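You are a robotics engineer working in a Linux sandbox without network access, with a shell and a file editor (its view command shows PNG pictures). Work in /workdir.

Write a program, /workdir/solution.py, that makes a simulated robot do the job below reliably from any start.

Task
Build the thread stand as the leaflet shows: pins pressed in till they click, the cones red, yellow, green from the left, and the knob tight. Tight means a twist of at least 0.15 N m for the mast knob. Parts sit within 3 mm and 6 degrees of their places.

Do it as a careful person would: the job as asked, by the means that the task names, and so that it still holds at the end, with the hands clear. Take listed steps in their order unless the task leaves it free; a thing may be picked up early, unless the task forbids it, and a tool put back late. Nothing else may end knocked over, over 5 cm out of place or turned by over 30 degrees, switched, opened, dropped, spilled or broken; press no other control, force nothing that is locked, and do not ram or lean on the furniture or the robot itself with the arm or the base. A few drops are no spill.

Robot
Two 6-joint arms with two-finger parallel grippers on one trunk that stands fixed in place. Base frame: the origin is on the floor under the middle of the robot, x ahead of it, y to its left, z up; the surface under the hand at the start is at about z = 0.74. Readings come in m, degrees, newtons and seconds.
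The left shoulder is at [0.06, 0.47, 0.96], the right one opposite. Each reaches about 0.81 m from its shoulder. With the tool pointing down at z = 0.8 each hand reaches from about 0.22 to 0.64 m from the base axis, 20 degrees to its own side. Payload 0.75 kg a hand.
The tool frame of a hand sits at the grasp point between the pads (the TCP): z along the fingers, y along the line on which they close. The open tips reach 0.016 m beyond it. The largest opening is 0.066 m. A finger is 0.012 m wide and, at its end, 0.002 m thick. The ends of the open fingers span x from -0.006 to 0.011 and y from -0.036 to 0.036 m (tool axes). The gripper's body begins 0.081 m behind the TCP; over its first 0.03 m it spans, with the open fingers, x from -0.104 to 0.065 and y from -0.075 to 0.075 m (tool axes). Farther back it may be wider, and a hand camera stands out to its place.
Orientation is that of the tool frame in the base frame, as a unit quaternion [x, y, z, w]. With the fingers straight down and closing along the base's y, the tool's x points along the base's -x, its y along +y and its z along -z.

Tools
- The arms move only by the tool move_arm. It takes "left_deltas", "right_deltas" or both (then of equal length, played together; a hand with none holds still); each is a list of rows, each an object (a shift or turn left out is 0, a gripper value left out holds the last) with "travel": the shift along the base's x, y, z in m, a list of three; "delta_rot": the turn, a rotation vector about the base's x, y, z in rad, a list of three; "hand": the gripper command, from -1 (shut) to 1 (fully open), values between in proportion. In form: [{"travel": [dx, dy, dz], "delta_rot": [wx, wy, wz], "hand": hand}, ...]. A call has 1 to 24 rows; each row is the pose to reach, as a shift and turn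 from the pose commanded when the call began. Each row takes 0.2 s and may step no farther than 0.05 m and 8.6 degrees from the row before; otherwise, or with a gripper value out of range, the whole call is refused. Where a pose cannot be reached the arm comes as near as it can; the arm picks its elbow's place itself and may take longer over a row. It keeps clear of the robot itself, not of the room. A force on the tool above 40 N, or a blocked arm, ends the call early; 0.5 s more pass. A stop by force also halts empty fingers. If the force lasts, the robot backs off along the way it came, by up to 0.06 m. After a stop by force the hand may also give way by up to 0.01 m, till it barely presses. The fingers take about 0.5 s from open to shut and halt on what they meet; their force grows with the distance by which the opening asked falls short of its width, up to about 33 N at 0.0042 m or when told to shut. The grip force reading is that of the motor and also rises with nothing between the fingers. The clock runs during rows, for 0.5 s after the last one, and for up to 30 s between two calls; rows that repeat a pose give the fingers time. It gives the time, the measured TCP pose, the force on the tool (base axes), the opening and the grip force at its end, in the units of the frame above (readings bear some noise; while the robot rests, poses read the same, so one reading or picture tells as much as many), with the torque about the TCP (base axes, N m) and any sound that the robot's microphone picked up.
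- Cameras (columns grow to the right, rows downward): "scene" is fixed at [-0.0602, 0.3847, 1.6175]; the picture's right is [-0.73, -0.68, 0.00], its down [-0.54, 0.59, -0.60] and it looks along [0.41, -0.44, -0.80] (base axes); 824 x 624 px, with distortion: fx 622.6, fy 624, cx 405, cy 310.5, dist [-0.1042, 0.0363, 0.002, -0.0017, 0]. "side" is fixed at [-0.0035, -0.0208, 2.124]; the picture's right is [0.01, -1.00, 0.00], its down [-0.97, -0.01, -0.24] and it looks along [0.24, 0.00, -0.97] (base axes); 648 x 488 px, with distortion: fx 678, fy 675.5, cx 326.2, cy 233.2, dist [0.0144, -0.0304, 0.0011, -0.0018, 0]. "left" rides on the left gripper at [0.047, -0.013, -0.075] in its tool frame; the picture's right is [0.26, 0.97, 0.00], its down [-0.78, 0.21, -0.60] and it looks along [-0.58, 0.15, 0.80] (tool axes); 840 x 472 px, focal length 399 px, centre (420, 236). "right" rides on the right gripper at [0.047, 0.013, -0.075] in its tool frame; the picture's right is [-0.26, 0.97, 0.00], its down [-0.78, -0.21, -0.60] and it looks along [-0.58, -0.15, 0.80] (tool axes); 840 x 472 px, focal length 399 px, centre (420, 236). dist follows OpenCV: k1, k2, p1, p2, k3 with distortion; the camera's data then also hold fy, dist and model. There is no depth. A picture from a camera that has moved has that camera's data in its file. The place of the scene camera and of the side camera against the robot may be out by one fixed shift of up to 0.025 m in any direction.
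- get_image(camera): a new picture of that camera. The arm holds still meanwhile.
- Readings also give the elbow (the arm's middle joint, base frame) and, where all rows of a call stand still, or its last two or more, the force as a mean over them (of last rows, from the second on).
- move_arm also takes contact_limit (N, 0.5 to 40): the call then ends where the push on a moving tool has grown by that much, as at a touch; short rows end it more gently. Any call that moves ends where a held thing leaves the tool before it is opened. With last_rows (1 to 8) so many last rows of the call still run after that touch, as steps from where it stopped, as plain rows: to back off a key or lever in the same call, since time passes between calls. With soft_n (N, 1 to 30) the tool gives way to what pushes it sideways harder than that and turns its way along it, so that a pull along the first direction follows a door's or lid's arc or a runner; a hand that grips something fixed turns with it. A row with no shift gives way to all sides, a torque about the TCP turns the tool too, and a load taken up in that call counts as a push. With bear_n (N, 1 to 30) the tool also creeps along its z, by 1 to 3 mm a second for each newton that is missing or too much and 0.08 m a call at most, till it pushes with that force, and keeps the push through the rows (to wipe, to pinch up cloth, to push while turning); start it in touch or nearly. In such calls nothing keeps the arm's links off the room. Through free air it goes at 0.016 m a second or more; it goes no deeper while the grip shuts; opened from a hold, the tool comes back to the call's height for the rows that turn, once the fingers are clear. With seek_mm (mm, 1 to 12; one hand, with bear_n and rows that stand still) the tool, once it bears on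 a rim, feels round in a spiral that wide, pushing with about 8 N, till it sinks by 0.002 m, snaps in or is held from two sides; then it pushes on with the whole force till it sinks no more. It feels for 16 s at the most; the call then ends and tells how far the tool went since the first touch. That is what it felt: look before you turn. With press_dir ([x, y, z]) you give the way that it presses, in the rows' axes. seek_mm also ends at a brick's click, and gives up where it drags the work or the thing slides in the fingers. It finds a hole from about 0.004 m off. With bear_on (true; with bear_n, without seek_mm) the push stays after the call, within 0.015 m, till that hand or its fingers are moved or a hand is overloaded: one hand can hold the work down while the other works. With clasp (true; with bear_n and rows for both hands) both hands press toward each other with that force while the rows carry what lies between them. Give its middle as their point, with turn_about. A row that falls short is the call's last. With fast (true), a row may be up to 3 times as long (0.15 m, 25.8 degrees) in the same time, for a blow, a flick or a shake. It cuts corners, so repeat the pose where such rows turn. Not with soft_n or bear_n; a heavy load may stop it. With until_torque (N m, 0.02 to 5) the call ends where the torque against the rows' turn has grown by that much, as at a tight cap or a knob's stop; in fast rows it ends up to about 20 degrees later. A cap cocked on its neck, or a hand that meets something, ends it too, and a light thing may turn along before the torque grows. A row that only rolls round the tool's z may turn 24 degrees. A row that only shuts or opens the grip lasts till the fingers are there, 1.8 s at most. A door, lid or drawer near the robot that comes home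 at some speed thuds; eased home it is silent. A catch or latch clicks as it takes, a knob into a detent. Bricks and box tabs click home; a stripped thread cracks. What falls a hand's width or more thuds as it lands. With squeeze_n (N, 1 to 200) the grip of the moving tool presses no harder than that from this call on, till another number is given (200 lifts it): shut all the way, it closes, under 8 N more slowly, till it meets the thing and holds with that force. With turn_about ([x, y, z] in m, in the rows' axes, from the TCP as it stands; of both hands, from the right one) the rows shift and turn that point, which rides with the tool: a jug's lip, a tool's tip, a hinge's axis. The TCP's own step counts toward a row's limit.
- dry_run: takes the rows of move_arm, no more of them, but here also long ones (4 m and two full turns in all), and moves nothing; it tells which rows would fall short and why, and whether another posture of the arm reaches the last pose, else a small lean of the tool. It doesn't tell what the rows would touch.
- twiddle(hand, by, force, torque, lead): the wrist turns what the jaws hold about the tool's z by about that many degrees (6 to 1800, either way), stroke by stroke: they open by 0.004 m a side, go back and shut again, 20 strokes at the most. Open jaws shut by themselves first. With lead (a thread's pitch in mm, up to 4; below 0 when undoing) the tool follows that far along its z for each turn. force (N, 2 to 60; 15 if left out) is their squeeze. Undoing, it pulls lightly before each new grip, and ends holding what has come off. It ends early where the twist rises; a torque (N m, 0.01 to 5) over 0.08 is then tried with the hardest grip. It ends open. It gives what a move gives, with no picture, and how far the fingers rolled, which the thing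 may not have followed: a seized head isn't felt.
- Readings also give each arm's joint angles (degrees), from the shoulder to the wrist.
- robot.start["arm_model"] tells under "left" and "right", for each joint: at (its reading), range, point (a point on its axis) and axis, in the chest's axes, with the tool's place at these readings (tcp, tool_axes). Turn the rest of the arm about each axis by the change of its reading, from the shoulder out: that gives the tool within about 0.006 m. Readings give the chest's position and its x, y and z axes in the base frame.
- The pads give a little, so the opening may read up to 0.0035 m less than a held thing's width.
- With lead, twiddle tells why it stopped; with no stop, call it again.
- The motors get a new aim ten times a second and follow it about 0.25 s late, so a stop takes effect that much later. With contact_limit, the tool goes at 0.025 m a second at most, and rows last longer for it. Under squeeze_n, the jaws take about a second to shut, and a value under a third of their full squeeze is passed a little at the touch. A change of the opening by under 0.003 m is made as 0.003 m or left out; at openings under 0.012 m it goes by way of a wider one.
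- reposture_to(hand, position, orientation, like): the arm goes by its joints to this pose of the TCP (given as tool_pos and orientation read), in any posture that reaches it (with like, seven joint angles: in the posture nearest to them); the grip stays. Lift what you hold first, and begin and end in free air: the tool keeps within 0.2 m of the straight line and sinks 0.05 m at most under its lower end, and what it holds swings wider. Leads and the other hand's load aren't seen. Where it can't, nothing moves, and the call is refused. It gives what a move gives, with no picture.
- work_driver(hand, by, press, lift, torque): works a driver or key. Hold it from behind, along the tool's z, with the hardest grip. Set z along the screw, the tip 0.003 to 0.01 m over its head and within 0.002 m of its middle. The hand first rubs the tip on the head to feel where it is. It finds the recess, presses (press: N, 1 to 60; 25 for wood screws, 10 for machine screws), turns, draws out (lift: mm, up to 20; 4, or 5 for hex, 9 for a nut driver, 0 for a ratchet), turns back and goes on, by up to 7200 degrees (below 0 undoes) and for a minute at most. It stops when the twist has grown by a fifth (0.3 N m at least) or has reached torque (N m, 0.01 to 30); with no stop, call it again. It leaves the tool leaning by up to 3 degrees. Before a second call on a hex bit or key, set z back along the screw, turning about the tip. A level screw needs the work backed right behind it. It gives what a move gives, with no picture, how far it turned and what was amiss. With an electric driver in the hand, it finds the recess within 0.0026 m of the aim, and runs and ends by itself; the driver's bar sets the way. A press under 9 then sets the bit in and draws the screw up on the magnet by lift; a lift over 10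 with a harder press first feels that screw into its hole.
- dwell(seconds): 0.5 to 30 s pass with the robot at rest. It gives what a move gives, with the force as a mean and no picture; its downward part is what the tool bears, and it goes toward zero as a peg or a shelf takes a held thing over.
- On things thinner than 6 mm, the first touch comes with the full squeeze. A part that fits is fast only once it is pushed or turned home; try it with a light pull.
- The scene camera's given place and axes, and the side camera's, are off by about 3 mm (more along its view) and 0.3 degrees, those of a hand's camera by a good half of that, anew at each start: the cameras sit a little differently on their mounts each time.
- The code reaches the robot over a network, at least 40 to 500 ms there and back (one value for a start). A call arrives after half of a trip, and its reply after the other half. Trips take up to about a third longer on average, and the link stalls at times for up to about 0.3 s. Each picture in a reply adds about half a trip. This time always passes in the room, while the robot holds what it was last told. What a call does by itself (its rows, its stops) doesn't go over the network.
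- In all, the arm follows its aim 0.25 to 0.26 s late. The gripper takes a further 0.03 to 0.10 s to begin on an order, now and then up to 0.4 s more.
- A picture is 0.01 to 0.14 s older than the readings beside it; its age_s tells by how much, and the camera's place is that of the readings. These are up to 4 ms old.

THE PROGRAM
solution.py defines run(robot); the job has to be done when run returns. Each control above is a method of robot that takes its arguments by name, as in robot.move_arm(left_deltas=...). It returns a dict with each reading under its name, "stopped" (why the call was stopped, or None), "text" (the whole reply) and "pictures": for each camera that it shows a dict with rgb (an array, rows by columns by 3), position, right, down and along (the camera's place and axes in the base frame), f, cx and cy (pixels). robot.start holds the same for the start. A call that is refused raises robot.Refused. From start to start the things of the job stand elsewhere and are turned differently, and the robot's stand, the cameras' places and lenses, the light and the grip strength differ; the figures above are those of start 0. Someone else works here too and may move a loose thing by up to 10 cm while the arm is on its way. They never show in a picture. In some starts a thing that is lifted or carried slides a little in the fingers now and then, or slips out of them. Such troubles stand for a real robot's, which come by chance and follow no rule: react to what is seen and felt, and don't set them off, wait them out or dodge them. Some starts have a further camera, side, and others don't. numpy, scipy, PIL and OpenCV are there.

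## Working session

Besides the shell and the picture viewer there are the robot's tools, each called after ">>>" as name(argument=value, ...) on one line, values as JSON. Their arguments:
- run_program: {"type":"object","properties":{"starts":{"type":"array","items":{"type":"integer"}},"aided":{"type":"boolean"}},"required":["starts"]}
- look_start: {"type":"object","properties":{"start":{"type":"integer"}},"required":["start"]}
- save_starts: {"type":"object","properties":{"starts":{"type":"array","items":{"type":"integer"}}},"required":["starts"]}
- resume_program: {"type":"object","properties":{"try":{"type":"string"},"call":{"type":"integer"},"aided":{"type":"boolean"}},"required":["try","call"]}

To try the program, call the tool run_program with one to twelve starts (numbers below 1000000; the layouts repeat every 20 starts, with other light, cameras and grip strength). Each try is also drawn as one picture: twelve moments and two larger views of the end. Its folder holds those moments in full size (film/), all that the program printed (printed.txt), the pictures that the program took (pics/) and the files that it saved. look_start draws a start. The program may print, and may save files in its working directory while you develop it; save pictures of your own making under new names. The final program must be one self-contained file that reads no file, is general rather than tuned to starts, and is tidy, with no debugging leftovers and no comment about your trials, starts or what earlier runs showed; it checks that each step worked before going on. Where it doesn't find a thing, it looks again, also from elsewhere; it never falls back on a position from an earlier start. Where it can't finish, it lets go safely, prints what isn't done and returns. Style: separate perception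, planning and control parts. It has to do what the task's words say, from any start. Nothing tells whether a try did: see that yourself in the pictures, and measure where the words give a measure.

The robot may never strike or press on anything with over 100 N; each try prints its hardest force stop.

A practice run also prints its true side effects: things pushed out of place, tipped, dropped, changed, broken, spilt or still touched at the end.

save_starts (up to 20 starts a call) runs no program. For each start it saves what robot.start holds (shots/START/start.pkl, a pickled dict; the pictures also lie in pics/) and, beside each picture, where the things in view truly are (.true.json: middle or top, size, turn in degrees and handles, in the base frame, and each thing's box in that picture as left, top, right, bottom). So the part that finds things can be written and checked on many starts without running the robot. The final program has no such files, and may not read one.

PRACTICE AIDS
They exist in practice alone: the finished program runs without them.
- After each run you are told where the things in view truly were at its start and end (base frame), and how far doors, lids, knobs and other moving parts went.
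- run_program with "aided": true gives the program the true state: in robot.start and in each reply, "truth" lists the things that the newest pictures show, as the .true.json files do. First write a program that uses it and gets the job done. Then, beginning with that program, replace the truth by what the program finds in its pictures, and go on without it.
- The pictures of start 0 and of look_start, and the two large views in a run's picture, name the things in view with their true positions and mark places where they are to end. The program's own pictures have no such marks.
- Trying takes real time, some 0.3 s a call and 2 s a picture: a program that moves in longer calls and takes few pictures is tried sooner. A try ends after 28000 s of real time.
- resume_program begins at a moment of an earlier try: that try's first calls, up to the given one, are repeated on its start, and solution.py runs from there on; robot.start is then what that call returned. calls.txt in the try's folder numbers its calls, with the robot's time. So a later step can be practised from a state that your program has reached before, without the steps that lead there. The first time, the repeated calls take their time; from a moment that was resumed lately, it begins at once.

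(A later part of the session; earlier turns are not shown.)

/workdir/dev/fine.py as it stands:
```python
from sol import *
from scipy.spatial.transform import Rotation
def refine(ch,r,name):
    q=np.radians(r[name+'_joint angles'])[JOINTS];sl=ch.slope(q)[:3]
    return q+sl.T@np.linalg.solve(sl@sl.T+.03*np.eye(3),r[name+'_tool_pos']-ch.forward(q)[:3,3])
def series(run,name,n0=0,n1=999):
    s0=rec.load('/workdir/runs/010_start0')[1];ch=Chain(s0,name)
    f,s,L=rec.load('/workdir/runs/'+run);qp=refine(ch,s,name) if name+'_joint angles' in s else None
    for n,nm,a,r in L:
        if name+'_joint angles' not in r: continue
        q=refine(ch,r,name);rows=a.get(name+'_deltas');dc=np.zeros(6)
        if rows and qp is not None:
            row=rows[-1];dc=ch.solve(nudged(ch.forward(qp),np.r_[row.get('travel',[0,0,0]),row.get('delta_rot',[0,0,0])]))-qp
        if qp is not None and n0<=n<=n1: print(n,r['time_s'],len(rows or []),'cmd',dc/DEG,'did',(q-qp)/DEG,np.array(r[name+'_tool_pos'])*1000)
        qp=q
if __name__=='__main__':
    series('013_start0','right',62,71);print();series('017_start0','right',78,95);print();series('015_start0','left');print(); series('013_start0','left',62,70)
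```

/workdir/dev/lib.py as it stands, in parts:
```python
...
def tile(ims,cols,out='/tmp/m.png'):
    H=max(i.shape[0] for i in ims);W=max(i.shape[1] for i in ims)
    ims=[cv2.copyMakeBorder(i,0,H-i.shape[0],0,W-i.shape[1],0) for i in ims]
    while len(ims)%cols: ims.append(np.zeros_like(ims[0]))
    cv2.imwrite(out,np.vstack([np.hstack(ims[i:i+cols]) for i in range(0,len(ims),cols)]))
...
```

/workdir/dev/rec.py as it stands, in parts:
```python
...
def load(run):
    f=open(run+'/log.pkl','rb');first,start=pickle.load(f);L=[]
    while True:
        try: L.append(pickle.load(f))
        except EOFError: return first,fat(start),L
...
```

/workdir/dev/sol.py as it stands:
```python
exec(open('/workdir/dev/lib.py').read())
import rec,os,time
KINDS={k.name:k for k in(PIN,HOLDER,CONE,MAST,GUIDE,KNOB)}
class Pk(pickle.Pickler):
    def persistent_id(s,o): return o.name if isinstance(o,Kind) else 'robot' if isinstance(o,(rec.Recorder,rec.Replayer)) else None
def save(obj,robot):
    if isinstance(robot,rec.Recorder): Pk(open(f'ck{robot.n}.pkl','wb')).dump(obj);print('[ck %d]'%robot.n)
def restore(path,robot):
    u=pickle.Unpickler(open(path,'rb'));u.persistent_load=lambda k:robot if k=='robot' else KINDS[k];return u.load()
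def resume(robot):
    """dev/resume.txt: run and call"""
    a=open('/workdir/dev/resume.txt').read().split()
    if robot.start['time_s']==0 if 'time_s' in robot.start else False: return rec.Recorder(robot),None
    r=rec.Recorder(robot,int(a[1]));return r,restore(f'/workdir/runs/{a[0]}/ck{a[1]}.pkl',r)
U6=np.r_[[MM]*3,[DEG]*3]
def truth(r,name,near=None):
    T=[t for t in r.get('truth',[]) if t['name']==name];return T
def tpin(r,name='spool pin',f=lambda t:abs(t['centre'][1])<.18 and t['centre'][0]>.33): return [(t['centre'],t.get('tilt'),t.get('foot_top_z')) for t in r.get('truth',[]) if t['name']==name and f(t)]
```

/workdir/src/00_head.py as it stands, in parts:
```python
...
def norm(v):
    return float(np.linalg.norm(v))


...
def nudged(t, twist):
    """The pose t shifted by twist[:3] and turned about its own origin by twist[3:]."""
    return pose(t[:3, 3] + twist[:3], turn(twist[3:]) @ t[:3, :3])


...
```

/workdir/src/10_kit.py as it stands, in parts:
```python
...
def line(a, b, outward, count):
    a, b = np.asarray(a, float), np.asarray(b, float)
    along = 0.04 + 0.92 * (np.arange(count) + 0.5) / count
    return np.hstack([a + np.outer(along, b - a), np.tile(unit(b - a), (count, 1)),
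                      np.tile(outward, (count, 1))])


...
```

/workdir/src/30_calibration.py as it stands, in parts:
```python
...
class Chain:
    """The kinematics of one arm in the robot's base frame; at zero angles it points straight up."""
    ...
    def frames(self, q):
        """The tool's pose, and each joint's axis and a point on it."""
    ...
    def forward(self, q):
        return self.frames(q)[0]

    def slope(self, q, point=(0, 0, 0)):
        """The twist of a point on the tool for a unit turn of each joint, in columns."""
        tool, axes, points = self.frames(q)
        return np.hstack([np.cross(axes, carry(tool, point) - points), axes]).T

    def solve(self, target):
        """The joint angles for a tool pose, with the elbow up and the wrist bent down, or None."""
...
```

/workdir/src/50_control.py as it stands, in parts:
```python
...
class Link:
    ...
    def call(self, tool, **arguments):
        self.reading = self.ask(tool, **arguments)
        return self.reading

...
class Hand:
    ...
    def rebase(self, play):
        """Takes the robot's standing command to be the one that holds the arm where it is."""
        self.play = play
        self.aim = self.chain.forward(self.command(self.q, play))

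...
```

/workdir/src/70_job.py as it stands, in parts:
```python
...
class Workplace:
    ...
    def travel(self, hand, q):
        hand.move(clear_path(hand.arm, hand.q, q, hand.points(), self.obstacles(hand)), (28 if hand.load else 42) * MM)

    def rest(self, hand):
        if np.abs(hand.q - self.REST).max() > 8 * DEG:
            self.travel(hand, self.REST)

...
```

```bash
cd /workdir; cat > dev/fine3.py <<'E'
import sys;sys.path.insert(0,'/workdir/dev')
from fine import *
s0=rec.load('/workdir/runs/010_start0')[1];ch=Chain(s0,'right')
G=np.array([1.33,.216,.252])
f,s,L=rec.load('/workdir/runs/'+sys.argv[1]);acc=None;n0,n1=int(sys.argv[2]),int(sys.argv[3])
for n,nm,a,r in L:
    if nm!='move_arm' or 'right_deltas' not in a or not n0<=n<=n1: continue
    q=refine(ch,r,'right');row=a['right_deltas'][-1]
    F=np.array(r.get('right_mean force',r['right_wrist_force']));t,ax,pt=ch.frames(q)
    lag=-(np.cross(ax[:3],pt[4]-pt[:3])@F)*G
    if acc is None: acc=ch.forward(q+np.r_[lag,0,0,0]*DEG);q0=q
    else: acc=nudged(acc,np.r_[row.get('travel',[0,0,0]),row.get('delta_rot',[0,0,0])])
    c=ch.solve(acc);l=(c-q)/DEG
    print(n,'dq',(q-q0)/DEG,'lag',l,'lagF',lag,'err',lag-l[:3],r['right_wrist_torque']);q0=q
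E
python3 dev/fine3.py 020_start0 62 95
```

```text
62 dq [0. 0. 0. 0. 0. 0.] lag [ 0.23  0.38  0.25  0.    0.   -0.  ] lagF [0.23 0.38 0.25] err [ 0. -0.  0.] [-0.19, 0.21, -0.02]
63 dq [ 0.01  0.54 -0.02  0.    0.01  0.  ] lag [ 0.09  0.16 -0.08  0.49 -0.13  0.03] lagF [ 0.06  0.22 -0.25] err [-0.03  0.06 -0.17] [-0.01, 0.06, -0.02]
64 dq [ 0.02  0.03 -0.61  0.01  0.38  0.4 ] lag [ 0.08 -1.79  0.68  0.49 -0.6  -0.34] lagF [-0.47 -0.6  -0.3 ] err [-0.55  1.19 -0.98] [-0.05, 0.03, 0.01]
65 dq [-0.   -0.05  0.32 -0.2  -0.81 -0.2 ] lag [ 0.11  0.21  0.52  0.22 -0.13 -0.54] lagF [0.29 0.31 0.27] err [ 0.18  0.1  -0.25] [-0.06, 0.15, -0.04]
66 dq [ 0.09  0.47 -0.39 -0.    0.72 -0.1 ] lag [ 0.01  0.05  0.39  0.68 -0.29 -0.47] lagF [ 0.65  0.32 -0.18] err [ 0.65  0.27 -0.58] [0.13, -0.16, 0.02]
67 dq [ 0.13  0.04  0.02 -0.29 -0.4   0.1 ] lag [-0.02  0.1   1.14  0.41 -1.13 -0.06] lagF [-0.23  0.77  0.38] err [-0.21  0.67 -0.76] [-0.31, 0.29, -0.01]
68 dq [-0.01  0.03  0.19 -0.   -0.38  0.3 ] lag [-0.17 -0.04  1.3   0.95 -0.97 -0.33] lagF [0.14 0.57 0.49] err [ 0.31  0.61 -0.81] [-0.35, 0.13, 0.04]
69 dq [-0.   -0.    0.08 -0.   -0.21  0.  ] lag [-0.21 -0.13  1.62  1.01 -1.03 -0.67] lagF [-0.05  0.69  0.48] err [ 0.16  0.82 -1.13] [-0.43, 0.14, 0.04]
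70 dq [-0.09  0.02  0.    0.27 -0.01 -0.2 ] lag [-0.18 -0.06  1.49  0.8  -0.69 -0.51] lagF [0.17 0.83 0.61] err [ 0.35  0.9  -0.88] [-0.33, 0.07, 0.05]
71 dq [ 0.    0.   -0.02  0.    0.08  0.  ] lag [-0.03 -1.29  1.01  0.63 -0.33 -0.36] lagF [ 0.59 -0.39 -0.26] err [ 0.62  0.9  -1.28] [0.36, -0.24, 0.0]
72 dq [ 0.06 -0.7  -0.39 -0.18  1.41  0.2 ] lag [ 0.07 -2.23  1.17  0.54 -0.53 -0.27] lagF [ 0.99 -0.82 -0.15] err [ 0.92  1.41 -1.32] [0.13, -0.14, 0.03]
73 dq [-0.01 -0.07  1.03  0.5  -0.88 -0.1 ] lag [-0.05 -1.17  1.27  0.52 -0.67 -0.57] lagF [-0.38 -0.26  0.25] err [-0.33  0.92 -1.03] [-0.29, 0.06, 0.01]
74 dq [ 0.   -0.   -0.02 -0.1  -0.11  0.  ] lag [-0.06 -1.28  0.63  0.03 -0.48 -0.18] lagF [ 0.06 -0.36 -0.19] err [ 0.12  0.92 -0.82] [0.03, 0.04, -0.02]
75 dq [ 0.02  0.01 -0.09 -0.69  0.    0.1 ] lag [-0.08 -1.3   0.69  0.57 -0.59 -0.24] lagF [ 0.02 -0.26 -0.37] err [ 0.1   1.04 -1.06] [0.24, -0.06, -0.02]
76 dq [-0.02 -0.03 -0.12  0.39  0.09  0.3 ] lag [-0.04 -1.26  0.76  0.69 -0.46 -0.5 ] lagF [ 0.71 -0.22 -0.22] err [ 0.75  1.04 -0.97] [-0.03, -0.11, 0.0]
77 dq [ 0.03  0.06 -0.03 -0.09 -0.32 -0.4 ] lag [-0.09 -0.12  1.    0.37 -0.64 -0.58] lagF [-0.28  0.34  0.01] err [-0.19  0.46 -0.99] [-0.18, 0.22, -0.06]
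78 dq [-0.04  0.13  0.02 -0.11 -0.2   0.  ] lag [-0.02 -0.04  0.89  0.4  -0.38 -0.14] lagF [0.06 0.35 0.15] err [ 0.08  0.39 -0.74] [-0.13, 0.16, -0.02]
79 dq [-0.01  0.14  0.12  0.2   0.3   0.2 ] lag [-0.05 -0.03  0.72  0.75 -0.23 -0.36] lagF [-0.29  0.32 -0.14] err [-0.24  0.35 -0.86] [0.2, -0.27, 0.04]
80 dq [-0.07  0.07 -0.01  0.21 -0.09 -0.4 ] lag [ 0.02  0.12  0.77  0.57 -0.71 -0.39] lagF [0.   0.65 0.16] err [-0.01  0.52 -0.61] [-0.28, 0.06, 0.04]
81 dq [ 0.    0.02  0.   -0.   -0.01 -0.1 ] lag [-0.06  0.21  0.69  0.7  -0.74 -0.24] lagF [0.3  0.7  0.19] err [ 0.36  0.49 -0.5 ] [-0.4, 0.1, 0.0]
82 dq [-0.    0.04 -0.01 -0.   -0.08  0.3 ] lag [-0.06  0.23  0.62  0.71 -0.67 -0.35] lagF [0.66 0.71 0.27] err [ 0.72  0.47 -0.35] [-0.35, 0.14, 0.06]
83 dq [ 0.    0.01 -0.02  0.    0.08  0.  ] lag [-0.06 -1.09  0.65  0.47 -0.16 -0.39] lagF [-0.49 -0.37 -0.17] err [-0.43  0.72 -0.82] [0.24, -0.22, 0.01]
84 dq [ 0.1   0.02 -0.49 -0.5   0.9   0.1 ] lag [-0.16 -2.51  1.22  0.42 -0.38 -0.25] lagF [ 0.12 -0.75 -0.42] err [ 0.28  1.76 -1.65] [0.34, -0.07, -0.03]
85 dq [-0.22 -0.19  0.03  0.49  0.12 -0.5 ] lag [-0.12 -2.48  1.39  0.59 -0.85 -0.28] lagF [ 0.37 -0.69 -0.  ] err [ 0.48  1.79 -1.39] [-0.29, 0.09, 0.04]
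86 dq [-0.   -0.04 -0.01 -0.    0.    0.4 ] lag [-0.02 -2.57  1.57  0.74 -1.06 -0.45] lagF [ 0.65 -0.7  -0.01] err [ 0.67  1.87 -1.58] [-0.23, 0.14, 0.03]
87 dq [ 0.05 -0.06  1.11  0.12 -1.51 -0.4 ] lag [-0.08 -0.58  0.78  0.66 -0.24 -0.52] lagF [0.57 0.33 0.56] err [ 0.65  0.91 -0.23] [-0.3, 0.05, 0.01]
88 dq [ 0.15 -0.07  0.33 -0.42 -0.38  0.6 ] lag [-0.17 -0.34  0.43  0.46 -0.47 -0.59] lagF [-0.53  0.21 -0.18] err [-0.36  0.55 -0.6 ] [0.24, -0.05, -0.02]
89 dq [ 0.    0.03 -0.03  0.    0.    0.1 ] lag [-0.29 -0.11  0.09  0.87 -0.29 -1.07] lagF [-0.21  0.24 -0.37] err [ 0.07  0.35 -0.45] [0.15, -0.15, -0.01]
90 dq [-0.06  0.02 -0.06  0.21  0.03 -0.7 ] lag [-0.26  0.17 -0.16  0.39 -0.15 -0.41] lagF [-0.24  0.39 -0.18] err [ 0.02  0.22 -0.02] [0.08, -0.15, 0.01]
91 dq [ 0.13  0.01 -0.03 -0.42  0.07  0.5 ] lag [-0.24  0.26 -0.39  0.47  0.05 -0.31] lagF [-0.56  0.25 -0.39] err [-0.32 -0.01  0.  ] [0.25, -0.04, -0.01]
92 dq [-0.04  0.48 -0.62  0.12  1.39 -0.1 ] lag [-0.44  1.11  0.89  0.49  0.22 -0.66] lagF [-1.12  1.12  0.42] err [-0.69  0.01 -0.46] [0.35, -0.32, 0.02]
93 dq [-0.03  0.05  0.13 -0.01 -0.2  -0.1 ] lag [-0.52  2.35  1.92  0.32 -0.18 -0.71] lagF [-1.32  2.66  1.55] err [-0.81  0.3  -0.36] [-0.17, 0.02, -0.02]
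94 dq [-0.03 -0.02  0.08  0.29 -0.21 -0.3 ] lag [-0.21 -1.11  0.2   0.55 -0.55 -0.22] lagF [-0.19 -0.47 -0.44] err [ 0.02  0.64 -0.64] [0.09, -0.08, 0.04]
95 dq [-0.02 -0.03 -0.02  0.1  -0.    0.  ] lag [-0.2  -1.08  0.22  0.46 -0.55 -0.22] lagF [-0.21 -0.23 -0.27] err [-0.01  0.85 -0.49] [-0.19, 0.02, 0.04]
```

```bash
cd /workdir; python3 dev/fine4.py 018_start0 114 217 1 | sed 's/\] \[.*//' | awk 'NR<=1 || (NR>=2 && NR<=30) || (NR>=54 && NR<=90)'
```

```text
[48.79 30.83 85.02  3.   66.2   6.7 ]
114 2 cmd [-0. -0. -0. -0.  0. -0.] q [0. 0. 0. 0. 0. 0.
115 2 cmd [-0.    0.    0.06  0.   -0.    0.06] q [-0.   -0.03 -0.02  0.    0.    0.  
116 2 cmd [-0.    0.01  0.11  0.   -0.    0.12] q [-0.03 -0.06 -0.03 -0.01  0.    0.  
117 2 cmd [-0.    0.01  0.17  0.01 -0.    0.17] q [-0.05 -0.14 -0.01  0.02  0.01  0.  
118 2 cmd [-0.    0.01  0.23  0.01 -0.    0.23] q [-0.06 -0.17  0.01 -0.09 -0.    0.3 
119 2 cmd [-0.    0.02  0.29  0.01 -0.    0.29] q [-0.06 -0.22  0.05 -0.08 -0.03  0.3 
120 2 cmd [-0.01  0.02  0.34  0.01 -0.    0.35] q [-0.07 -0.24  0.06 -0.09 -0.01  0.3 
121 2 cmd [-0.01  0.02  0.4   0.02 -0.    0.41] q [-0.08 -0.26  0.09 -0.09  0.02  0.3 
122 2 cmd [-0.01  0.03  0.46  0.02 -0.    0.46] q [-0.08 -0.3   0.12 -0.09  0.02  0.3 
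123 2 cmd [-0.01  0.03  0.51  0.02 -0.    0.52] q [-0.07 -0.29  0.38  0.01 -0.21  0.3 
124 2 cmd [-0.01  0.03  0.57  0.02 -0.    0.58] q [-0.11 -0.33  0.49  0.1  -0.29  0.3 
125 2 cmd [-0.01  0.04  0.63  0.03 -0.    0.64] q [-0.1  -0.52  0.97 -0.   -0.52  0.7 
126 2 cmd [-0.01  0.04  0.69  0.03 -0.    0.7 ] q [-0.07 -0.54  0.97 -0.09 -0.51  0.7 
127 2 cmd [-0.01  0.04  0.74  0.03 -0.    0.75] q [-0.08 -0.55  0.97 -0.09 -0.5   0.7 
128 2 cmd [-0.01  0.05  0.8   0.03 -0.    0.81] q [-0.09 -0.6   1.07 -0.09 -0.62  0.7 
129 2 cmd [-0.01  0.05  0.86  0.04 -0.    0.87] q [-0.11 -0.63  1.07 -0.1  -0.51  1.1 
130 2 cmd [-0.01  0.05  0.91  0.04 -0.    0.93] q [-0.12 -0.65  1.06 -0.11 -0.5   1.1 
131 2 cmd [-0.02  0.06  0.97  0.04 -0.    0.99] q [-0.11 -0.65  1.07 -0.1  -0.5   1.1 
132 2 cmd [-0.02  0.06  1.03  0.04 -0.    1.04] q [-0.12 -0.66  1.1  -0.11 -0.48  1.1 
133 2 cmd [-0.02  0.06  1.09  0.05 -0.    1.1 ] q [-0.09 -0.71  1.18 -0.2  -0.51  1.1 
134 2 cmd [-0.02  0.07  1.14  0.05 -0.    1.16] q [-0.09 -0.71  1.3  -0.19 -0.5   1.1 
135 2 cmd [-0.02  0.07  1.2   0.05 -0.    1.22] q [-0.1  -0.72  1.29  0.1  -0.5   1.2 
136 2 cmd [-0.02  0.07  1.26  0.05 -0.    1.28] q [-0.11 -0.73  1.3   0.1  -0.49  1.2 
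137 2 cmd [-0.02  0.07  1.2   0.05 -0.    1.22] q [-0.12 -0.75  1.31  0.09 -0.48  1.2 
138 2 cmd [-0.02  0.07  1.14  0.05 -0.    1.16] q [-0.13 -0.77  1.31 -0.01 -0.06  1.2 
139 2 cmd [-0.02  0.06  1.09  0.05 -0.    1.1 ] q [-0.13 -0.8   1.28 -0.01 -0.01  1.2 
140 2 cmd [-0.02  0.06  1.03  0.04 -0.    1.04] q [-0.14 -0.81  1.18 -0.01 -0.01  1.2 
141 2 cmd [-0.02  0.06  0.97  0.04 -0.    0.99] q [-0.14 -0.8   1.09 -0.02  0.09  1.2 
142 2 cmd [-0.01  0.05  0.91  0.04 -0.    0.93] q [-0.11 -0.8   0.99 -0.    0.09  1.2 
166 2 cmd [ 0.01 -0.03 -0.46 -0.02  0.   -0.46] q [-0.12 -0.94 -0.37  0.09  0.03 -0.4 
167 2 cmd [ 0.01 -0.03 -0.46  0.04  0.06 -0.47] q [-0.12 -0.94 -0.4   0.09  0.01 -0.5 
168 2 cmd [ 0.01 -0.03 -0.46  0.1   0.12 -0.47] q [-0.12 -0.95 -0.4   0.09 -0.08 -0.5 
169 2 cmd [ 0.01 -0.02 -0.46  0.16  0.18 -0.47] q [-0.12 -0.97 -0.35  0.09 -0.1  -0.5 
170 2 cmd [ 0.01 -0.02 -0.46  0.22  0.24 -0.48] q [-0.12 -0.98 -0.35  0.29 -0.1  -0.5 
171 2 cmd [ 0.01 -0.02 -0.45  0.29  0.3  -0.48] q [-0.12 -1.01 -0.32  0.29 -0.11 -0.6 
172 2 cmd [ 0.01 -0.02 -0.45  0.35  0.35 -0.48] q [-0.12 -1.01 -0.32  0.29 -0.11 -0.6 
173 2 cmd [ 0.01 -0.02 -0.45  0.41  0.41 -0.49] q [-0.12 -1.02 -0.31  0.29 -0.1  -0.6 
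174 2 cmd [ 0.   -0.02 -0.45  0.47  0.47 -0.49] q [-0.11 -1.01 -0.32  0.5   0.29 -0.4 
175 2 cmd [ 0.   -0.02 -0.45  0.53  0.53 -0.49] q [-0.12 -1.02 -0.32  0.49  0.29 -0.4 
176 2 cmd [ 0.   -0.02 -0.45  0.59  0.59 -0.5 ] q [-0.11 -1.02 -0.33  0.5   0.29 -0.4 
177 2 cmd [ 0.   -0.02 -0.45  0.65  0.65 -0.5 ] q [-0.13 -1.02 -0.36  0.69  0.27 -0.4 
178 2 cmd [ 0.   -0.02 -0.45  0.71  0.71 -0.5 ] q [-0.13 -1.03 -0.36  0.69  0.27 -0.4 
179 2 cmd [ 0.   -0.02 -0.45  0.77  0.77 -0.51] q [-0.13 -1.01 -0.4   0.69  0.3  -0.4 
180 2 cmd [ 0.   -0.02 -0.45  0.83  0.83 -0.51] q [-0.11 -1.02 -0.53  1.    0.89 -0.4 
181 2 cmd [ 0.   -0.02 -0.45  0.9   0.89 -0.51] q [-0.09 -1.   -0.58  0.9   0.91 -0.4 
182 2 cmd [ 0.   -0.02 -0.45  0.96  0.95 -0.52] q [-0.09 -1.01 -0.59  0.91  0.91 -0.4 
183 2 cmd [ 0.   -0.02 -0.45  1.02  1.01 -0.52] q [-0.04 -1.03 -0.55  0.92  0.85 -0.2 
184 2 cmd [ 0.   -0.02 -0.45  1.08  1.06 -0.52] q [-0.04 -1.05 -0.52  0.92  0.81 -0.2 
185 2 cmd [ 0.   -0.01 -0.45  1.14  1.12 -0.53] q [-0.04 -1.03 -0.61  1.18  1.11 -0.2 
186 2 cmd [ 0.   -0.01 -0.45  1.2   1.18 -0.53] q [-0.04 -1.03 -0.62  1.18  1.1  -0.3 
187 2 cmd [ 0.   -0.01 -0.45  1.26  1.24 -0.53] q [-0.06 -1.03 -0.62  1.22  1.1  -0.3 
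188 2 cmd [ 0.   -0.01 -0.45  1.32  1.3  -0.54] q [-0.07 -1.04 -0.61  1.21  1.11 -0.3 
189 2 cmd [ 0.   -0.01 -0.45  1.26  1.24 -0.53] q [-0.06 -1.04 -0.61  1.22  1.11 -0.3 
190 2 cmd [ 0.   -0.01 -0.45  1.2   1.18 -0.53] q [-0.06 -1.04 -0.61  1.22  1.11 -0.3 
191 2 cmd [ 0.   -0.01 -0.45  1.14  1.12 -0.53] q [-0.07 -1.05 -0.61  1.21  1.11 -0.3 
192 2 cmd [ 0.   -0.02 -0.45  1.08  1.06 -0.52] q [-0.08 -1.04 -0.62  1.21  1.1  -0.3 
193 2 cmd [ 0.   -0.02 -0.45  1.02  1.01 -0.52] q [-0.08 -1.04 -0.62  1.21  1.1  -0.3 
194 2 cmd [ 0.   -0.02 -0.45  0.96  0.95 -0.52] q [-0.08 -1.04 -0.62  1.21  1.1  -0.3 
195 2 cmd [ 0.   -0.02 -0.45  0.9   0.89 -0.51] q [-0.08 -1.04 -0.63  1.21  1.09 -0.3 
196 2 cmd [ 0.   -0.02 -0.45  0.83  0.83 -0.51] q [-0.08 -1.05 -0.63  1.21  1.1  -0.3 
197 2 cmd [ 0.   -0.02 -0.45  0.77  0.77 -0.51] q [-0.07 -1.02 -0.7   1.21  1.11 -0.3 
198 2 cmd [ 0.   -0.02 -0.45  0.71  0.71 -0.5 ] q [-0.05 -1.05 -0.7   1.12  0.52 -0.3 
199 2 cmd [ 0.   -0.02 -0.45  0.65  0.65 -0.5 ] q [-0.06 -1.07 -0.65  1.12  0.5  -0.3 
200 2 cmd [ 0.   -0.02 -0.45  0.59  0.59 -0.5 ] q [-0.06 -1.07 -0.65  1.12  0.5  -0.3 
201 2 cmd [ 0.   -0.02 -0.45  0.53  0.53 -0.49] q [-0.07 -1.07 -0.64  1.11  0.5  -0.3 
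202 2 cmd [ 0.   -0.02 -0.45  0.47  0.47 -0.49] q [-0.08 -1.05 -0.62  0.51  0.51 -0.1 
```

```bash
cd /workdir; python3 dev/play.py 2>&1 | head -40; python3 -c "import numba" ; which gcc g++ cc
```

```text
010_start0 l 14 x0 [-0.   -1.08 -0.41 -0.1  -0.01 -0.08] a [0.16 0.33 0.1  0.17 0.1  0.19] b [0.054, 0.05] sag [0.168, 0.103] rms [0.14 0.17 0.16 0.14 0.18 0.18]
010_start0 r 25 x0 [-0.07 -0.67 -0.25 -0.06  0.19 -0.08] a [0.15 0.45 0.16 0.16 0.14 0.17] b [0.044, 0.043] sag [0.19, 0.035] rms [0.22 0.14 0.46 0.24 0.32 0.38]
    [ 0.03 -1.21  0.38 -0.19  0.4  -0.25] [-1. -1.  1.  0.  0. -1.] [2.4  3.75 0.03 0.2 ]
    [ 0.55 -0.68  0.07 -0.35 -0.65  0.47] [ 1.  1. -1.  0. -1. -1.] [6.93 3.67 0.   0.12]
    [-0.31 -0.63 -0.51  0.41  0.14  0.1 ] [-1.  1. -1.  1.  1.  1.] [ 8.42  3.53 -0.27 -0.04]
    [ 0.16 -2.43  0.7  -0.38 -0.47 -0.02] [ 1. -1.  1. -1. -1.  0.] [7.56 3.62 0.32 0.05]
    [-0.04 -1.74  0.06 -0.18 -0.09  0.28] [-1. -1.  1.  1. -1. -1.] [ 5.95  3.55 -0.27  0.15]
    [-0.04 -1.71 -0.   -0.19 -0.08  0.28] [0. 0. 0. 0. 0. 0.] [ 5.95  3.55 -0.27  0.15]
    [ 0.15 -0.5  -0.75 -0.34  0.13 -0.16] [ 1.  1. -1. -1.  1. -1.] [ 7.75  3.56  0.28 -0.04]
    [-0.31 -0.94  0.16 -0.04  0.15  0.22] [-1. -1.  1.  1.  1.  1.] [2.44 3.72 0.05 0.19]
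    [-0.15 -0.07  0.04 -0.03 -0.09 -0.33] [ 1.  1.  1.  1. -1.  1.] [3.79 3.41 0.03 0.08]
    [-0.16 -0.48 -0.37 -0.1  -0.05 -0.21] [-1.  1. -1.  0.  1. -1.] [ 5.63  3.5  -0.08  0.09]
    [-0.03 -1.58  0.11 -0.11  0.13  0.38] [-1. -1.  1.  0.  0.  1.] [4.9  3.48 0.04 0.09]
    [-0.32 -1.07  0.39 -0.16  0.29 -0.65] [ 0. -1.  1.  0.  0. -1.] [ 2.03  3.49 -0.08  0.1 ]
    [-0.3  -0.9   0.09 -0.24  0.13 -0.65] [0. 0. 0. 0. 0. 0.] [ 2.    3.48 -0.09  0.1 ]
    [ 0.61 -0.15 -1.4  -0.32  0.71  0.94] [ 1.  1. -1.  0. -1.  1.] [ 3.93  2.8  -0.03  0.09]
    [ 0.53 -0.34 -1.27 -0.31  0.73  0.94] [0. 0. 0. 0. 0. 0.] [ 3.95  2.79 -0.03  0.09]
    [ 0.34 -0.25 -0.53  0.27 -0.38  0.36] [ 0.  0.  0.  0. -1.  0.] [ 4.11  2.69 -0.02  0.09]
    [-0.05 -0.09 -0.48  0.26 -0.08 -0.08] [0. 0. 0. 0. 0. 0.] [ 4.15  2.68 -0.02  0.1 ]
    [-0.21 -0.04 -0.28  0.27  0.22 -0.16] [0. 0. 0. 0. 0. 0.] [ 4.15  2.68 -0.02  0.11]
    [ 0.07 -0.11 -0.   -0.24  0.31  0.65] [0. 0. 0. 0. 0. 0.] [ 4.15  2.67 -0.03  0.1 ]
    [ 0.08 -0.14  0.08 -0.21  0.22  0.6 ] [0. 0. 0. 0. 0. 0.] [ 4.14  2.66 -0.03  0.1 ]
    [ 0.17 -0.17  0.3  -0.11 -0.03  0.05] [ 0.  1.  0.  0. -1.  0.] [ 4.37  2.26 -0.01  0.1 ]
    [ 0.22 -0.01  0.21 -0.12  0.02  0.05] [0. 0. 0. 0. 0. 0.] [ 4.37  2.25 -0.01  0.1 ]
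    [ 0.21 -0.09  0.2  -0.12  0.01  0.05] [0. 0. 0. 0. 0. 0.] [ 4.37  2.24 -0.01  0.1 ]
    [-0.16 -1.35 -0.51 -0.13  0.23 -0.18] [ 0. -1.  0.  0.  1.  0.] [ 4.2   2.51 -0.02  0.09]
    [ 0.13 -0.9   0.54  0.02 -1.08  0.09] [ 1.  1. -1.  0.  0.  1.] [ 7.35  3.21 -0.01  0.09]
007_start0 l 12 x0 [ 0.07 -1.17 -0.18 -0.16 -0.17  0.13] a [0.11 0.73 0.39 0.14 0.21 0.2 ] b [0.015, 0.05] sag [0.163, 0.136] rms [0.11 0.12 0.19 0.18 0.23 0.19]
007_start0 r 12 x0 [ 0.03 -0.66 -0.33  0.03  0.07 -0.12] a [0.08 0.24 0.26 0.23 0.17 0.2 ] b [0.073, 0.054] sag [0.167, 0.103] rms [0.22 0.18 0.29 0.17 0.23 0.29]
008_start1 l 12 x0 [ 0.13 -1.08 -0.06  0.17  0.09  0.08] a [0.2  0.02 0.09 0.23 0.08 0.01] b [0.095, 0.056] sag [0.187, 0.023] rms [0.15 0.14 0.18 0.15 0.15 0.24]
008_start1 r 12 x0 [ 0.12 -0.75 -0.49 -0.04  0.06  0.02] a [0.06 0.2  0.23 0.26 0.15 0.22] b [0.077, 0.059] sag [0.171, 0.145] rms [0.11 0.14 0.17 0.1  0.18 0.16]
008_start2 l 7 x0 [ 0.03 -0.77 -0.57  0.01  0.18 -0.12] a [0.12 0.47 0.19 0.25 0.14 0.2 ] b [0.042, 0.055] sag [0.172, 0.132] rms [0.05 0.09 0.17 0.12 0.03 0.18]
008_start2 r 11 x0 [ 0.05 -0.71 -0.35 -0.08  0.05  0.05] a [ 0.1  -0.    0.3   0.28  0.21  0.17] b [0.11, 0.047] sag [0.162, 0.11] rms [0.11 0.1  0.17 0.14 0.13 0.15]
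008_start7 l 12 x0 [ 0.12 -0.8  -0.39 -0.14 -0.08 -0.03] a [0.03 0.25 0.28 0.21 0.12 0.16] b [0.094, 0.047] sag [0.186, 0.108] rms [0.12 0.11 0.34 0.18 0.33 0.17]
008_start7 r 12 x0 [-0.05 -0.67 -0.46 -0.04  0.01 -0.  ] a [0.16 0.06 0.23 0.12 0.19 0.23] b [0.096, 0.042] sag [0.151, 0.13] rms [0.13 0.14 0.22 0.18 0.13 0.21]
008_start10 l 12 x0 [-0.02 -0.71 -0.63 -0.04  0.02 -0.02] a [0.15 0.36 0.3  0.23 0.09 0.19] b [0.071, 0.059] sag [0.144, 0.153] rms [0.15 0.08 0.12 0.09 0.22 0.21]
008_start10 r 13 x0 [ 0.2  -0.84 -0.23 -0.09 -0.16  0.19] a [0.14 0.54 0.26 0.25 0.07 0.12] b [0.041, 0.056] sag [0.162, 0.091] rms [0.16 0.16 0.25 0.16 0.3  0.11]
008_start11 l 12 x0 [ 0.09 -0.76 -0.19  0.01 -0.04  0.08] a [0.16 0.4  0.24 0.29 0.19 0.16] b [0.044, 0.035] sag [0.143, 0.066] rms [0.14 0.13 0.22 0.13 0.21 0.18]
008_start11 r 13 x0 [ 0.   -0.76 -0.31 -0.08 -0.01  0.04] a [0.13 0.41 0.02 0.15 0.17 0.19] b [0.057, 0.054] sag [0.171, 0.07] rms [0.2  0.1  0.15 0.18 0.18 0.19]Traceback (most recent call last):
  File "<string>", line 1, in <module>
    import numba
ModuleNotFoundError: No module named 'numba'
which: no gcc in (/usr/local/sbin:/usr/local/bin:/usr/sbin:/usr/bin:/sbin:/bin)
which: no g++ in (/usr/local/sbin:/usr/local/bin:/usr/sbin:/usr/bin:/sbin:/bin)
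which: no cc in (/usr/local/sbin:/usr/local/bin:/usr/sbin:/usr/bin:/sbin:/bin)
```

```bash
cd /workdir; cat > dev/ikfit.py <<'E'
import sys;sys.path.insert(0,'/workdir/dev')
from fine import *
s0=rec.load('/workdir/runs/010_start0')[1];ch=Chain(s0,'right')
def get(run,n0,n1):
    f,s,L=rec.load('/workdir/runs/'+run);acc=None;C=[];Q=[]
    for n,nm,a,r in L:
        if nm!='move_arm' or 'right_deltas' not in a or not n0<=n<=n1: continue
        q=refine(ch,r,'right')
        if acc is None: acc=ch.forward(q);q0=q;continue
        P=[nudged(acc,np.r_[row.get('travel',[0,0,0]),row.get('delta_rot',[0,0,0])]) for row in a['right_deltas']];acc=P[-1]
        C.append(np.array([ch.solve(p)-q0 for p in P]));Q.append(q-q0)
    return ch.slope(q0),C,np.array(Q)
def sim(D,P,mode):
    J,C,Q=D;n=len(P);lam,w,tp,tr=np.exp(P[:,:4].T);band=np.abs(P[:,4:10])*DEG;off=P[:,10:16]*DEG
    W=np.ones((n,6));W[:,3:]=w[:,None];Jw=W[:,:,None]*J
    M=np.linalg.solve(Jw.transpose(0,2,1)@Jw+lam[:,None,None]**2*np.eye(6),Jw.transpose(0,2,1)@Jw)
    c=off.copy();last=np.zeros(6);q=np.zeros((n,6));loss=np.zeros(n);out=[]
    for rows,qm in zip(C,Q):
        for row in rows:
            if np.abs(row-last).max()<1e-9 and mode!='meas': continue
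            for t in(.5,1):
                d=last+(row-last)*t+off
                if mode=='exact': c=d
                else:
                    if mode=='meas': c=q.copy()
                    for it in range(12):
                        e=(d-c)@J.T;go=(np.linalg.norm(e[:,:3],axis=1)>tp)|(np.linalg.norm(e[:,3:],axis=1)>tr)
                        if mode=='one' and it==0: go[:]=True
                        if not go.any(): break
                        c[go]+=(M[go]@(d-c)[go,:,None])[...,0]
                q=np.clip(q,c-band,c+band)
            last=row
        r=(q-qm)/DEG;loss+=np.sqrt(r**2+.05**2).sum(1)-.3;out.append(np.r_[q[0],c[0]]);q=np.tile(qm,(n,1))
    return loss/len(Q),np.array(out)
def fit(D,mode,seed=0,gens=25,n=600):
    g=np.random.default_rng(seed)
    mu=np.r_[np.log([.04,.4,.001,.008]),.15,.85,.35,.2,.2,.2,0,-.8,-.2,0,0,0];sd=np.r_[1,.8,.8,.8,.06,.15,.15,.08,.08,.08,[.2]*6]
    P=mu+sd*g.normal(size=(n,16));l=sim(D,P,mode)[0]
    for _ in range(gens):
        k=np.argsort(l)[:n//8];E=P[k];N=E[g.integers(len(E),size=n)]+.7*(E[g.integers(len(E),size=n)]-E[g.integers(len(E),size=n)])*(g.random((n,16))<.4)
        P=np.vstack([E,N]);l=np.r_[l[k],sim(D,N,mode)[0]]
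    b=P[l.argmin()];print(mode,round(l.min(),3),np.exp(b[:4]).round(4).tolist(),b[4:],flush=True);return b
if __name__=='__main__':
    D=get('018_start0',62,217)
    for mode in('exact','prev','one','meas'): fit(D,mode)
E
time python3 dev/ikfit.py
```

```text
exact 0.142 [0.0, 0.0007, 1.7946, 0.0056] [ 0.14  0.9   0.31  0.32  0.4   0.25  0.07 -0.88 -0.35  0.15 -0.09  0.08]
prev 0.142 [0.2693, 11.2511, 0.0, 0.0002] [ 0.14  0.9   0.31  0.32  0.39  0.26  0.07 -0.88 -0.35  0.15 -0.09  0.07]
one 0.142 [0.0508, 2.5919, 0.0001, 11453520.321] [ 0.14  0.9   0.31  0.32  0.4   0.25  0.07 -0.88 -0.35  0.15 -0.09  0.07]
meas 0.142 [0.0033, 0.1154, 0.0014, 0.0039] [ 0.14  0.91  0.33  0.32  0.38  0.26  0.07 -0.88 -0.35  0.15 -0.11  0.09]
real	0m30.645s
user	0m30.768s
sys	0m0.044s
```

```bash
cd /workdir; cat > dev/fine5.py <<'E'
import sys;sys.path.insert(0,'/workdir/dev')
from fine import *
s0=rec.load('/workdir/runs/010_start0')[1];ch=Chain(s0,'right')
f,s,L=rec.load('/workdir/runs/'+sys.argv[1]);acc=None;n0,n1=int(sys.argv[2]),int(sys.argv[3])
for n,nm,a,r in L:
    if nm!='move_arm' or 'right_deltas' not in a or n>n1: continue
    q=refine(ch,r,'right');row=a['right_deltas'][-1]
    if acc is None: acc=ch.forward(q);q0=q
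    else: acc=nudged(acc,np.r_[row.get('travel',[0,0,0]),row.get('delta_rot',[0,0,0])])
    c=ch.solve(acc);t,ax,pt=ch.frames(q);F=np.array(r['right_wrist_force']);T=np.array(r['right_wrist_torque'])
    if n>=n0: print(n,'q',((q-q0)/DEG)[1:],'lag',((c-q)/DEG)[1:],'tau',-(np.cross(ax[1:3],pt[4]-pt[1:3])@F),-ax[3:]@T)
E
python3 dev/fine5.py 018_start0 118 142;echo;python3 dev/fine5.py 018_start0 170 203
```

```text
118 q [-0.92 -0.28 -0.09 -0.02  0.2 ] lag [0.09 0.58 0.1  0.   0.02] tau [-2.63 -0.1 ] [-0.08  0.1  -0.04]
119 q [-0.97 -0.24 -0.09 -0.05  0.2 ] lag [0.14 0.6  0.1  0.03 0.08] tau [-2.23  0.26] [-0.06  0.08  0.02]
120 q [-0.99 -0.24 -0.09 -0.03  0.2 ] lag [0.16 0.65 0.11 0.01 0.14] tau [-2.37  0.18] [-0.06 -0.02  0.  ]
121 q [-1.01 -0.21 -0.1  -0.    0.2 ] lag [ 0.19  0.68  0.12 -0.02  0.2 ] tau [-2.42  0.78] [-0.11 -0.14 -0.04]
122 q [-1.05 -0.17 -0.1  -0.    0.2 ] lag [ 0.23  0.7   0.12 -0.02  0.25] tau [-2.48  0.77] [-0.   -0.15  0.05]
123 q [-1.05  0.09  0.01 -0.23  0.2 ] lag [0.23 0.5  0.02 0.21 0.31] tau [-2.27  0.89] [ 0.08 -0.24  0.05]
124 q [-1.09  0.19  0.09 -0.31  0.2 ] lag [ 0.27  0.45 -0.06  0.29  0.37] tau [-3.48  0.72] [ 0.11 -0.13  0.06]
125 q [-1.27  0.67 -0.01 -0.53  0.6 ] lag [0.46 0.02 0.04 0.51 0.03] tau [-2.98  0.44] [-0.1   0.05 -0.03]
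126 q [-1.29  0.67 -0.09 -0.53  0.6 ] lag [0.48 0.08 0.13 0.51 0.08] tau [-2.23  0.23] [-0.07 -0.1   0.02]
127 q [-1.3   0.68 -0.1  -0.52  0.6 ] lag [0.5  0.13 0.13 0.5  0.14] tau [-2.06  0.17] [-0.1  -0.27 -0.05]
128 q [-1.35  0.77 -0.1  -0.64  0.6 ] lag [0.55 0.1  0.14 0.62 0.2 ] tau [-2.61  0.93] [-0.09 -0.25 -0.06]
129 q [-1.39  0.77 -0.11 -0.52  1.  ] lag [ 0.59  0.15  0.15  0.5  -0.14] tau [-1.01 -0.54] [-0.09  0.19 -0.04]
130 q [-1.4   0.77 -0.11 -0.52  1.  ] lag [ 0.61  0.21  0.15  0.5  -0.08] tau [-1.55  0.38] [-0.06  0.04 -0.03]
131 q [-1.41  0.77 -0.11 -0.52  1.  ] lag [ 0.62  0.26  0.15  0.49 -0.03] tau [-1.69  0.12] [-0.08  0.05 -0.01]
132 q [-1.41  0.8  -0.11 -0.5   1.  ] lag [0.62 0.29 0.16 0.47 0.03] tau [-2.11  0.98] [-0.05 -0.1   0.02]
133 q [-1.46  0.88 -0.2  -0.53  1.  ] lag [0.68 0.27 0.25 0.51 0.09] tau [-2.    0.83] [-0.05 -0.14  0.03]
134 q [-1.46  1.   -0.2  -0.51  1.  ] lag [0.68 0.2  0.25 0.49 0.15] tau [-2.2   1.13] [-0.06 -0.17 -0.03]
135 q [-1.47  0.99  0.09 -0.52  1.1 ] lag [ 0.7   0.27 -0.04  0.49  0.11] tau [-1.5  -0.13] [0.11 0.19 0.04]
136 q [-1.48  1.    0.09 -0.51  1.1 ] lag [ 0.71  0.32 -0.03  0.48  0.16] tau [-1.86 -0.09] [0.11 0.14 0.05]
137 q [-1.5   1.01  0.09 -0.5   1.1 ] lag [ 0.72  0.26 -0.03  0.47  0.11] tau [-1.5  -0.22] [0.07 0.15 0.03]
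138 q [-1.53  1.01 -0.02 -0.08  1.1 ] lag [0.75 0.2  0.07 0.06 0.05] tau [-1.3  -1.88] [-0.09  0.26 -0.04]
139 q [-1.55  0.99 -0.02 -0.03  1.1 ] lag [ 0.77  0.17  0.07  0.01 -0.01] tau [-0.65 -1.67] [-0.07  0.25 -0.05]
140 q [-1.57  0.89 -0.02 -0.03  1.1 ] lag [ 0.78  0.21  0.07  0.   -0.07] tau [-1.22 -1.98] [-0.09  0.25  0.01]
141 q [-1.55  0.8  -0.02  0.08  1.1 ] lag [ 0.76  0.24  0.07 -0.1  -0.13] tau [-0.64 -0.94] [-0.1   0.1  -0.02]
142 q [-1.55  0.69 -0.01  0.07  1.1 ] lag [ 0.76  0.29  0.05 -0.09 -0.18] tau [-0.67 -1.81] [-0.06  0.27 -0.  ]

170 q [-1.74 -0.64  0.29 -0.12 -0.6 ] lag [ 0.86  0.26 -0.06  0.34  0.11] tau [-0.94  0.19] [0.07 0.03 0.03]
171 q [-1.76 -0.62  0.29 -0.13 -0.7 ] lag [ 0.88  0.24 -0.    0.41  0.21] tau [-0.71  0.5 ] [ 0.1  -0.08  0.01]
172 q [-1.76 -0.62  0.29 -0.13 -0.7 ] lag [0.88 0.24 0.06 0.47 0.21] tau [-0.47  0.47] [ 0.05 -0.08  0.02]
173 q [-1.78 -0.61  0.29 -0.12 -0.7 ] lag [0.9  0.23 0.12 0.51 0.2 ] tau [-0.2   0.15] [ 0.07 -0.07  0.04]
174 q [-1.77 -0.61  0.49  0.28 -0.5 ] lag [ 0.89  0.23 -0.02  0.18  0.  ] tau [-0.32 -0.29] [-0.08  0.01 -0.02]
175 q [-1.77 -0.62  0.49  0.27 -0.5 ] lag [ 0.9   0.24  0.04  0.24 -0.  ] tau [-0.53 -0.45] [-0.07 -0.03  0.01]
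176 q [-1.77 -0.63  0.49  0.27 -0.5 ] lag [ 0.9   0.25  0.1   0.31 -0.01] tau [-0.19 -0.03] [-0.1  -0.05 -0.05]
177 q [-1.78 -0.66  0.68  0.25 -0.5 ] lag [ 0.9   0.28 -0.03  0.39 -0.01] tau [-0.71 -0.82] [0.09 0.08 0.03]
178 q [-1.79 -0.66  0.68  0.25 -0.5 ] lag [ 0.91  0.28  0.03  0.44 -0.01] tau [-0.68  0.3 ] [ 0.08 -0.   -0.  ]
179 q [-1.76 -0.7   0.68  0.28 -0.5 ] lag [ 0.89  0.32  0.09  0.47 -0.02] tau [-0.51 -0.56] [0.07 0.15 0.02]
180 q [-1.77 -0.83  0.99  0.87 -0.5 ] lag [ 0.9   0.45 -0.16 -0.06 -0.02] tau [ 0.69 -1.2 ] [-0.01  0.15 -0.  ]
181 q [-1.76 -0.88  0.9   0.89 -0.5 ] lag [ 0.89  0.51 -0.   -0.03 -0.02] tau [ 0.23 -0.42] [-0.06 -0.04  0.01]
182 q [-1.76 -0.89  0.9   0.89 -0.5 ] lag [ 0.89  0.51  0.06  0.04 -0.03] tau [-0.39  0.37] [-0.09 -0.14 -0.01]
183 q [-1.78 -0.85  0.92  0.83 -0.3 ] lag [ 0.92  0.47  0.1   0.16 -0.23] tau [-0.11  0.45] [-0.09 -0.14 -0.03]
184 q [-1.8  -0.81  0.92  0.79 -0.3 ] lag [ 0.94  0.44  0.16  0.25 -0.23] tau [-0.29  0.26] [-0.09 -0.11  0.02]
185 q [-1.78 -0.9   1.18  1.09 -0.3 ] lag [ 0.91  0.53 -0.04  0.02 -0.24] tau [-0.24 -1.44] [0.11 0.27 0.05]
186 q [-1.78 -0.92  1.18  1.08 -0.4 ] lag [ 0.92  0.54  0.02  0.09 -0.14] tau [-0.21 -0.33] [0.06 0.1  0.  ]
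187 q [-1.78 -0.92  1.21  1.08 -0.4 ] lag [ 0.92  0.54  0.05  0.14 -0.15] tau [-0.62 -0.35] [0.07 0.14 0.06]
188 q [-1.79 -0.91  1.21  1.09 -0.4 ] lag [ 0.92  0.54  0.11  0.2  -0.15] tau [-0.75  0.37] [ 0.1  -0.01  0.07]
189 q [-1.79 -0.9   1.21  1.09 -0.4 ] lag [ 0.93  0.53  0.05  0.13 -0.15] tau [-0.25 -0.13] [ 0.01 -0.08 -0.01]
190 q [-1.79 -0.9   1.21  1.09 -0.4 ] lag [ 0.92  0.53 -0.01  0.07 -0.14] tau [-0.27 -0.35] [0.1  0.15 0.01]
191 q [-1.8  -0.91  1.21  1.09 -0.4 ] lag [ 0.93  0.54 -0.07  0.01 -0.14] tau [-0.36 -0.16] [ 0.02  0.12 -0.  ]
192 q [-1.8  -0.92  1.21  1.08 -0.4 ] lag [ 0.93  0.54 -0.13 -0.04 -0.13] tau [ 0.19 -0.06] [-0.12 -0.25 -0.06]
193 q [-1.8  -0.92  1.21  1.08 -0.4 ] lag [ 0.93  0.54 -0.19 -0.1  -0.13] tau [ 0.11 -0.13] [-0.08 -0.24 -0.  ]
194 q [-1.8  -0.92  1.21  1.08 -0.4 ] lag [ 0.93  0.54 -0.25 -0.16 -0.13] tau [-0.46  0.19] [-0.1  -0.13 -0.03]
195 q [-1.79 -0.93  1.21  1.07 -0.4 ] lag [ 0.92  0.55 -0.31 -0.2  -0.12] tau [-0.52 -0.72] [-0.08 -0.01 -0.06]
196 q [-1.8  -0.93  1.21  1.08 -0.4 ] lag [ 0.93  0.55 -0.37 -0.27 -0.12] tau [-0.04 -0.44] [-0.07 -0.02 -0.03]
197 q [-1.78 -1.    1.21  1.09 -0.4 ] lag [ 0.91  0.62 -0.43 -0.34 -0.12] tau [ 0.93 -0.98] [-0.04  0.02  0.  ]
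198 q [-1.8  -1.    1.11  0.51 -0.4 ] lag [ 0.93  0.62 -0.4   0.19 -0.11] tau [-0.26  0.54] [-0.14 -0.26 -0.04]
199 q [-1.82 -0.94  1.11  0.48 -0.4 ] lag [ 0.95  0.57 -0.46  0.16 -0.11] tau [-0.32  0.61] [-0.07 -0.22 -0.03]
200 q [-1.82 -0.94  1.11  0.48 -0.4 ] lag [ 0.95  0.57 -0.52  0.1  -0.11] tau [-0.64  0.16] [-0.08 -0.03 -0.04]
201 q [-1.82 -0.94  1.11  0.48 -0.4 ] lag [ 0.95  0.56 -0.58  0.03 -0.1 ] tau [-0.33  0.37] [-0.09 -0.1  -0.04]
202 q [-1.8  -0.92  0.5   0.49 -0.2 ] lag [ 0.93  0.54 -0.03 -0.03 -0.3 ] tau [-0.41  0.39] [-0.07 -0.1  -0.01]
203 q [-1.8  -0.93  0.51  0.48 -0.2 ] lag [ 0.92  0.55 -0.1  -0.08 -0.3 ] tau [ 0.12 -0.38] [-0.07 -0.1  -0.02]
```

```bash
cd /workdir; cp dev/exp.py dev/exp_pins.py; cat > dev/exp.py <<'E'
import sys;sys.path.insert(0,'/workdir/dev')
from sol import *
def run(robot):
    robot,w=resume(robot);w.link.sounds=[]
    for h in w.hands: h.rebase(h.play)
    h=w.hands[1];w.rest(w.hands[0])
    w.travel(h,np.radians([55,35,60,0,75,0]));D=[]
    for ax,st,n in ((5,.05*DEG,30),(4,.05*DEG,30),(1,.2*MM,25)):
        d=[]
        for s in [1]*n+[-1]*n:
            v=np.zeros(6);v[ax]=s*st
            r=h.link.call('move_arm',right_deltas=[{'travel':v[:3].tolist(),'delta_rot':v[3:].tolist()}])
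            d.append(np.r_[h.q/DEG,np.array(r['right_tool_pos'])*1000,r['right_wrist_force'],r['right_wrist_torque']])
        D.append(np.array(d))
    pickle.dump(D,open('D.pkl','wb'))
E
cat dev/resume.txt
```

```text
010_start0 43
```

>>> resume_program(try="010_start0", call=43)

```text
start 0: the program ran to its end; ended at 235 s after 171 calls; force stops 0; side effects: none; picture: runs/021_start0/film.png
truly, at the start (base frame, m): cone holder middle [0.345, -0.22, 0.764], turned -90.0 degrees; serger cone middle [0.412, 0.172, 0.801], turned -51.0 degrees; cone holder middle [0.383, -0.287, 0.764], turned 86.0 degrees; serger cone middle [0.518, 0.277, 0.801], turned 43.0 degrees; cone holder middle [0.345, -0.36, 0.764], turned -90.0 degrees; serger cone middle [0.29, 0.2, 0.801], turned -90.0 degrees; square mast middle [0.43, -0.288, 0.766], turned 2.0 degrees; thread guide middle [0.509, -0.285, 0.763], turned 90.0 degrees; spool pin middle [0.27, -0.22, 0.795], turned -90.0 degrees; spool pin middle [0.27, -0.28, 0.795], turned -90.0 degrees; spool pin middle [0.27, -0.34, 0.795], turned -90.0 degrees; mast knob middle [0.262, 0.267, 0.757], turned 21.0 degrees; stand base middle [0.372, -0.02, 0.772], turned -90.0 degrees; cone stand board middle [0.38, -0.02, 0.751], turned -90.0 degrees; thread stand leaflet middle [0.625, -0.02, 0.883], turned -90.0 degrees
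truly, at the end (base frame, m): cone holder middle [0.345, -0.22, 0.764], turned -90.0 degrees; serger cone middle [0.412, 0.172, 0.801], turned -51.0 degrees; cone holder middle [0.383, -0.287, 0.764], turned 86.0 degrees; serger cone middle [0.518, 0.277, 0.801], turned 43.0 degrees; cone holder middle [0.345, -0.36, 0.764], turned -90.0 degrees; serger cone middle [0.29, 0.2, 0.801], turned -90.0 degrees; square mast middle [0.43, -0.288, 0.766], turned 2.0 degrees; thread guide middle [0.509, -0.285, 0.763], turned 90.0 degrees; spool pin middle [0.27, -0.22, 0.795], turned -90.0 degrees; spool pin middle [0.27, -0.28, 0.795], turned -90.0 degrees; spool pin middle [0.27, -0.34, 0.795], turned -90.0 degrees; mast knob middle [0.262, 0.267, 0.757], turned 21.0 degrees; stand base middle [0.372, -0.02, 0.772], turned -90.0 degrees; cone stand board middle [0.38, -0.02, 0.751], turned -90.0 degrees; thread stand leaflet middle [0.625, -0.02, 0.883], turned -90.0 degrees; orange t-shirt middle [0.371, 0.526, 0.777], its own corners (two of the hem, then the upper outer ends) [[0.375, 0.447, 0.746], [0.367, 0.519, 0.746], [0.469, 0.575, 0.746], [0.294, 0.471, 0.746]], the middle of its top edge [0.394, 0.61, 0.75], 20% lying open
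```

```bash
cd /workdir; cat > dev/stair2.py <<'E'
import pickle,numpy as np,cv2,sys
D=pickle.load(open(sys.argv[1],'rb'))
im=np.full((900,1500,3),255,np.uint8);cols=[(0,0,0),(0,0,255),(0,160,0),(255,0,0),(200,0,200),(0,160,200)]
for b,d in enumerate(D):
    n=len(d)
    for j in range(6):
        P=np.int32(np.c_[20+b*500+np.arange(n)*7.5,300-(d[:,j]-d[0,j])*90]);cv2.polylines(im,[P],False,cols[j],1)
        for u in P: cv2.circle(im,tuple(u),2,cols[j],-1)
        cv2.putText(im,'j%d'%j,(20+40*j,20),0,.6,cols[j])
    for j in range(3):
        P=np.int32(np.c_[20+b*500+np.arange(n)*7.5,760-(d[:,6+j]-d[0,6+j])*22]);cv2.polylines(im,[P],False,cols[j],1)
    cv2.line(im,(20+b*500+int((n/2-1)*7.5),0),(20+b*500+int((n/2-1)*7.5),900),(200,200,200))
cv2.imwrite('/tmp/m.png',im)
E
python3 dev/stair2.py runs/021_start0/D.pkl
```

```text
(no output)
```

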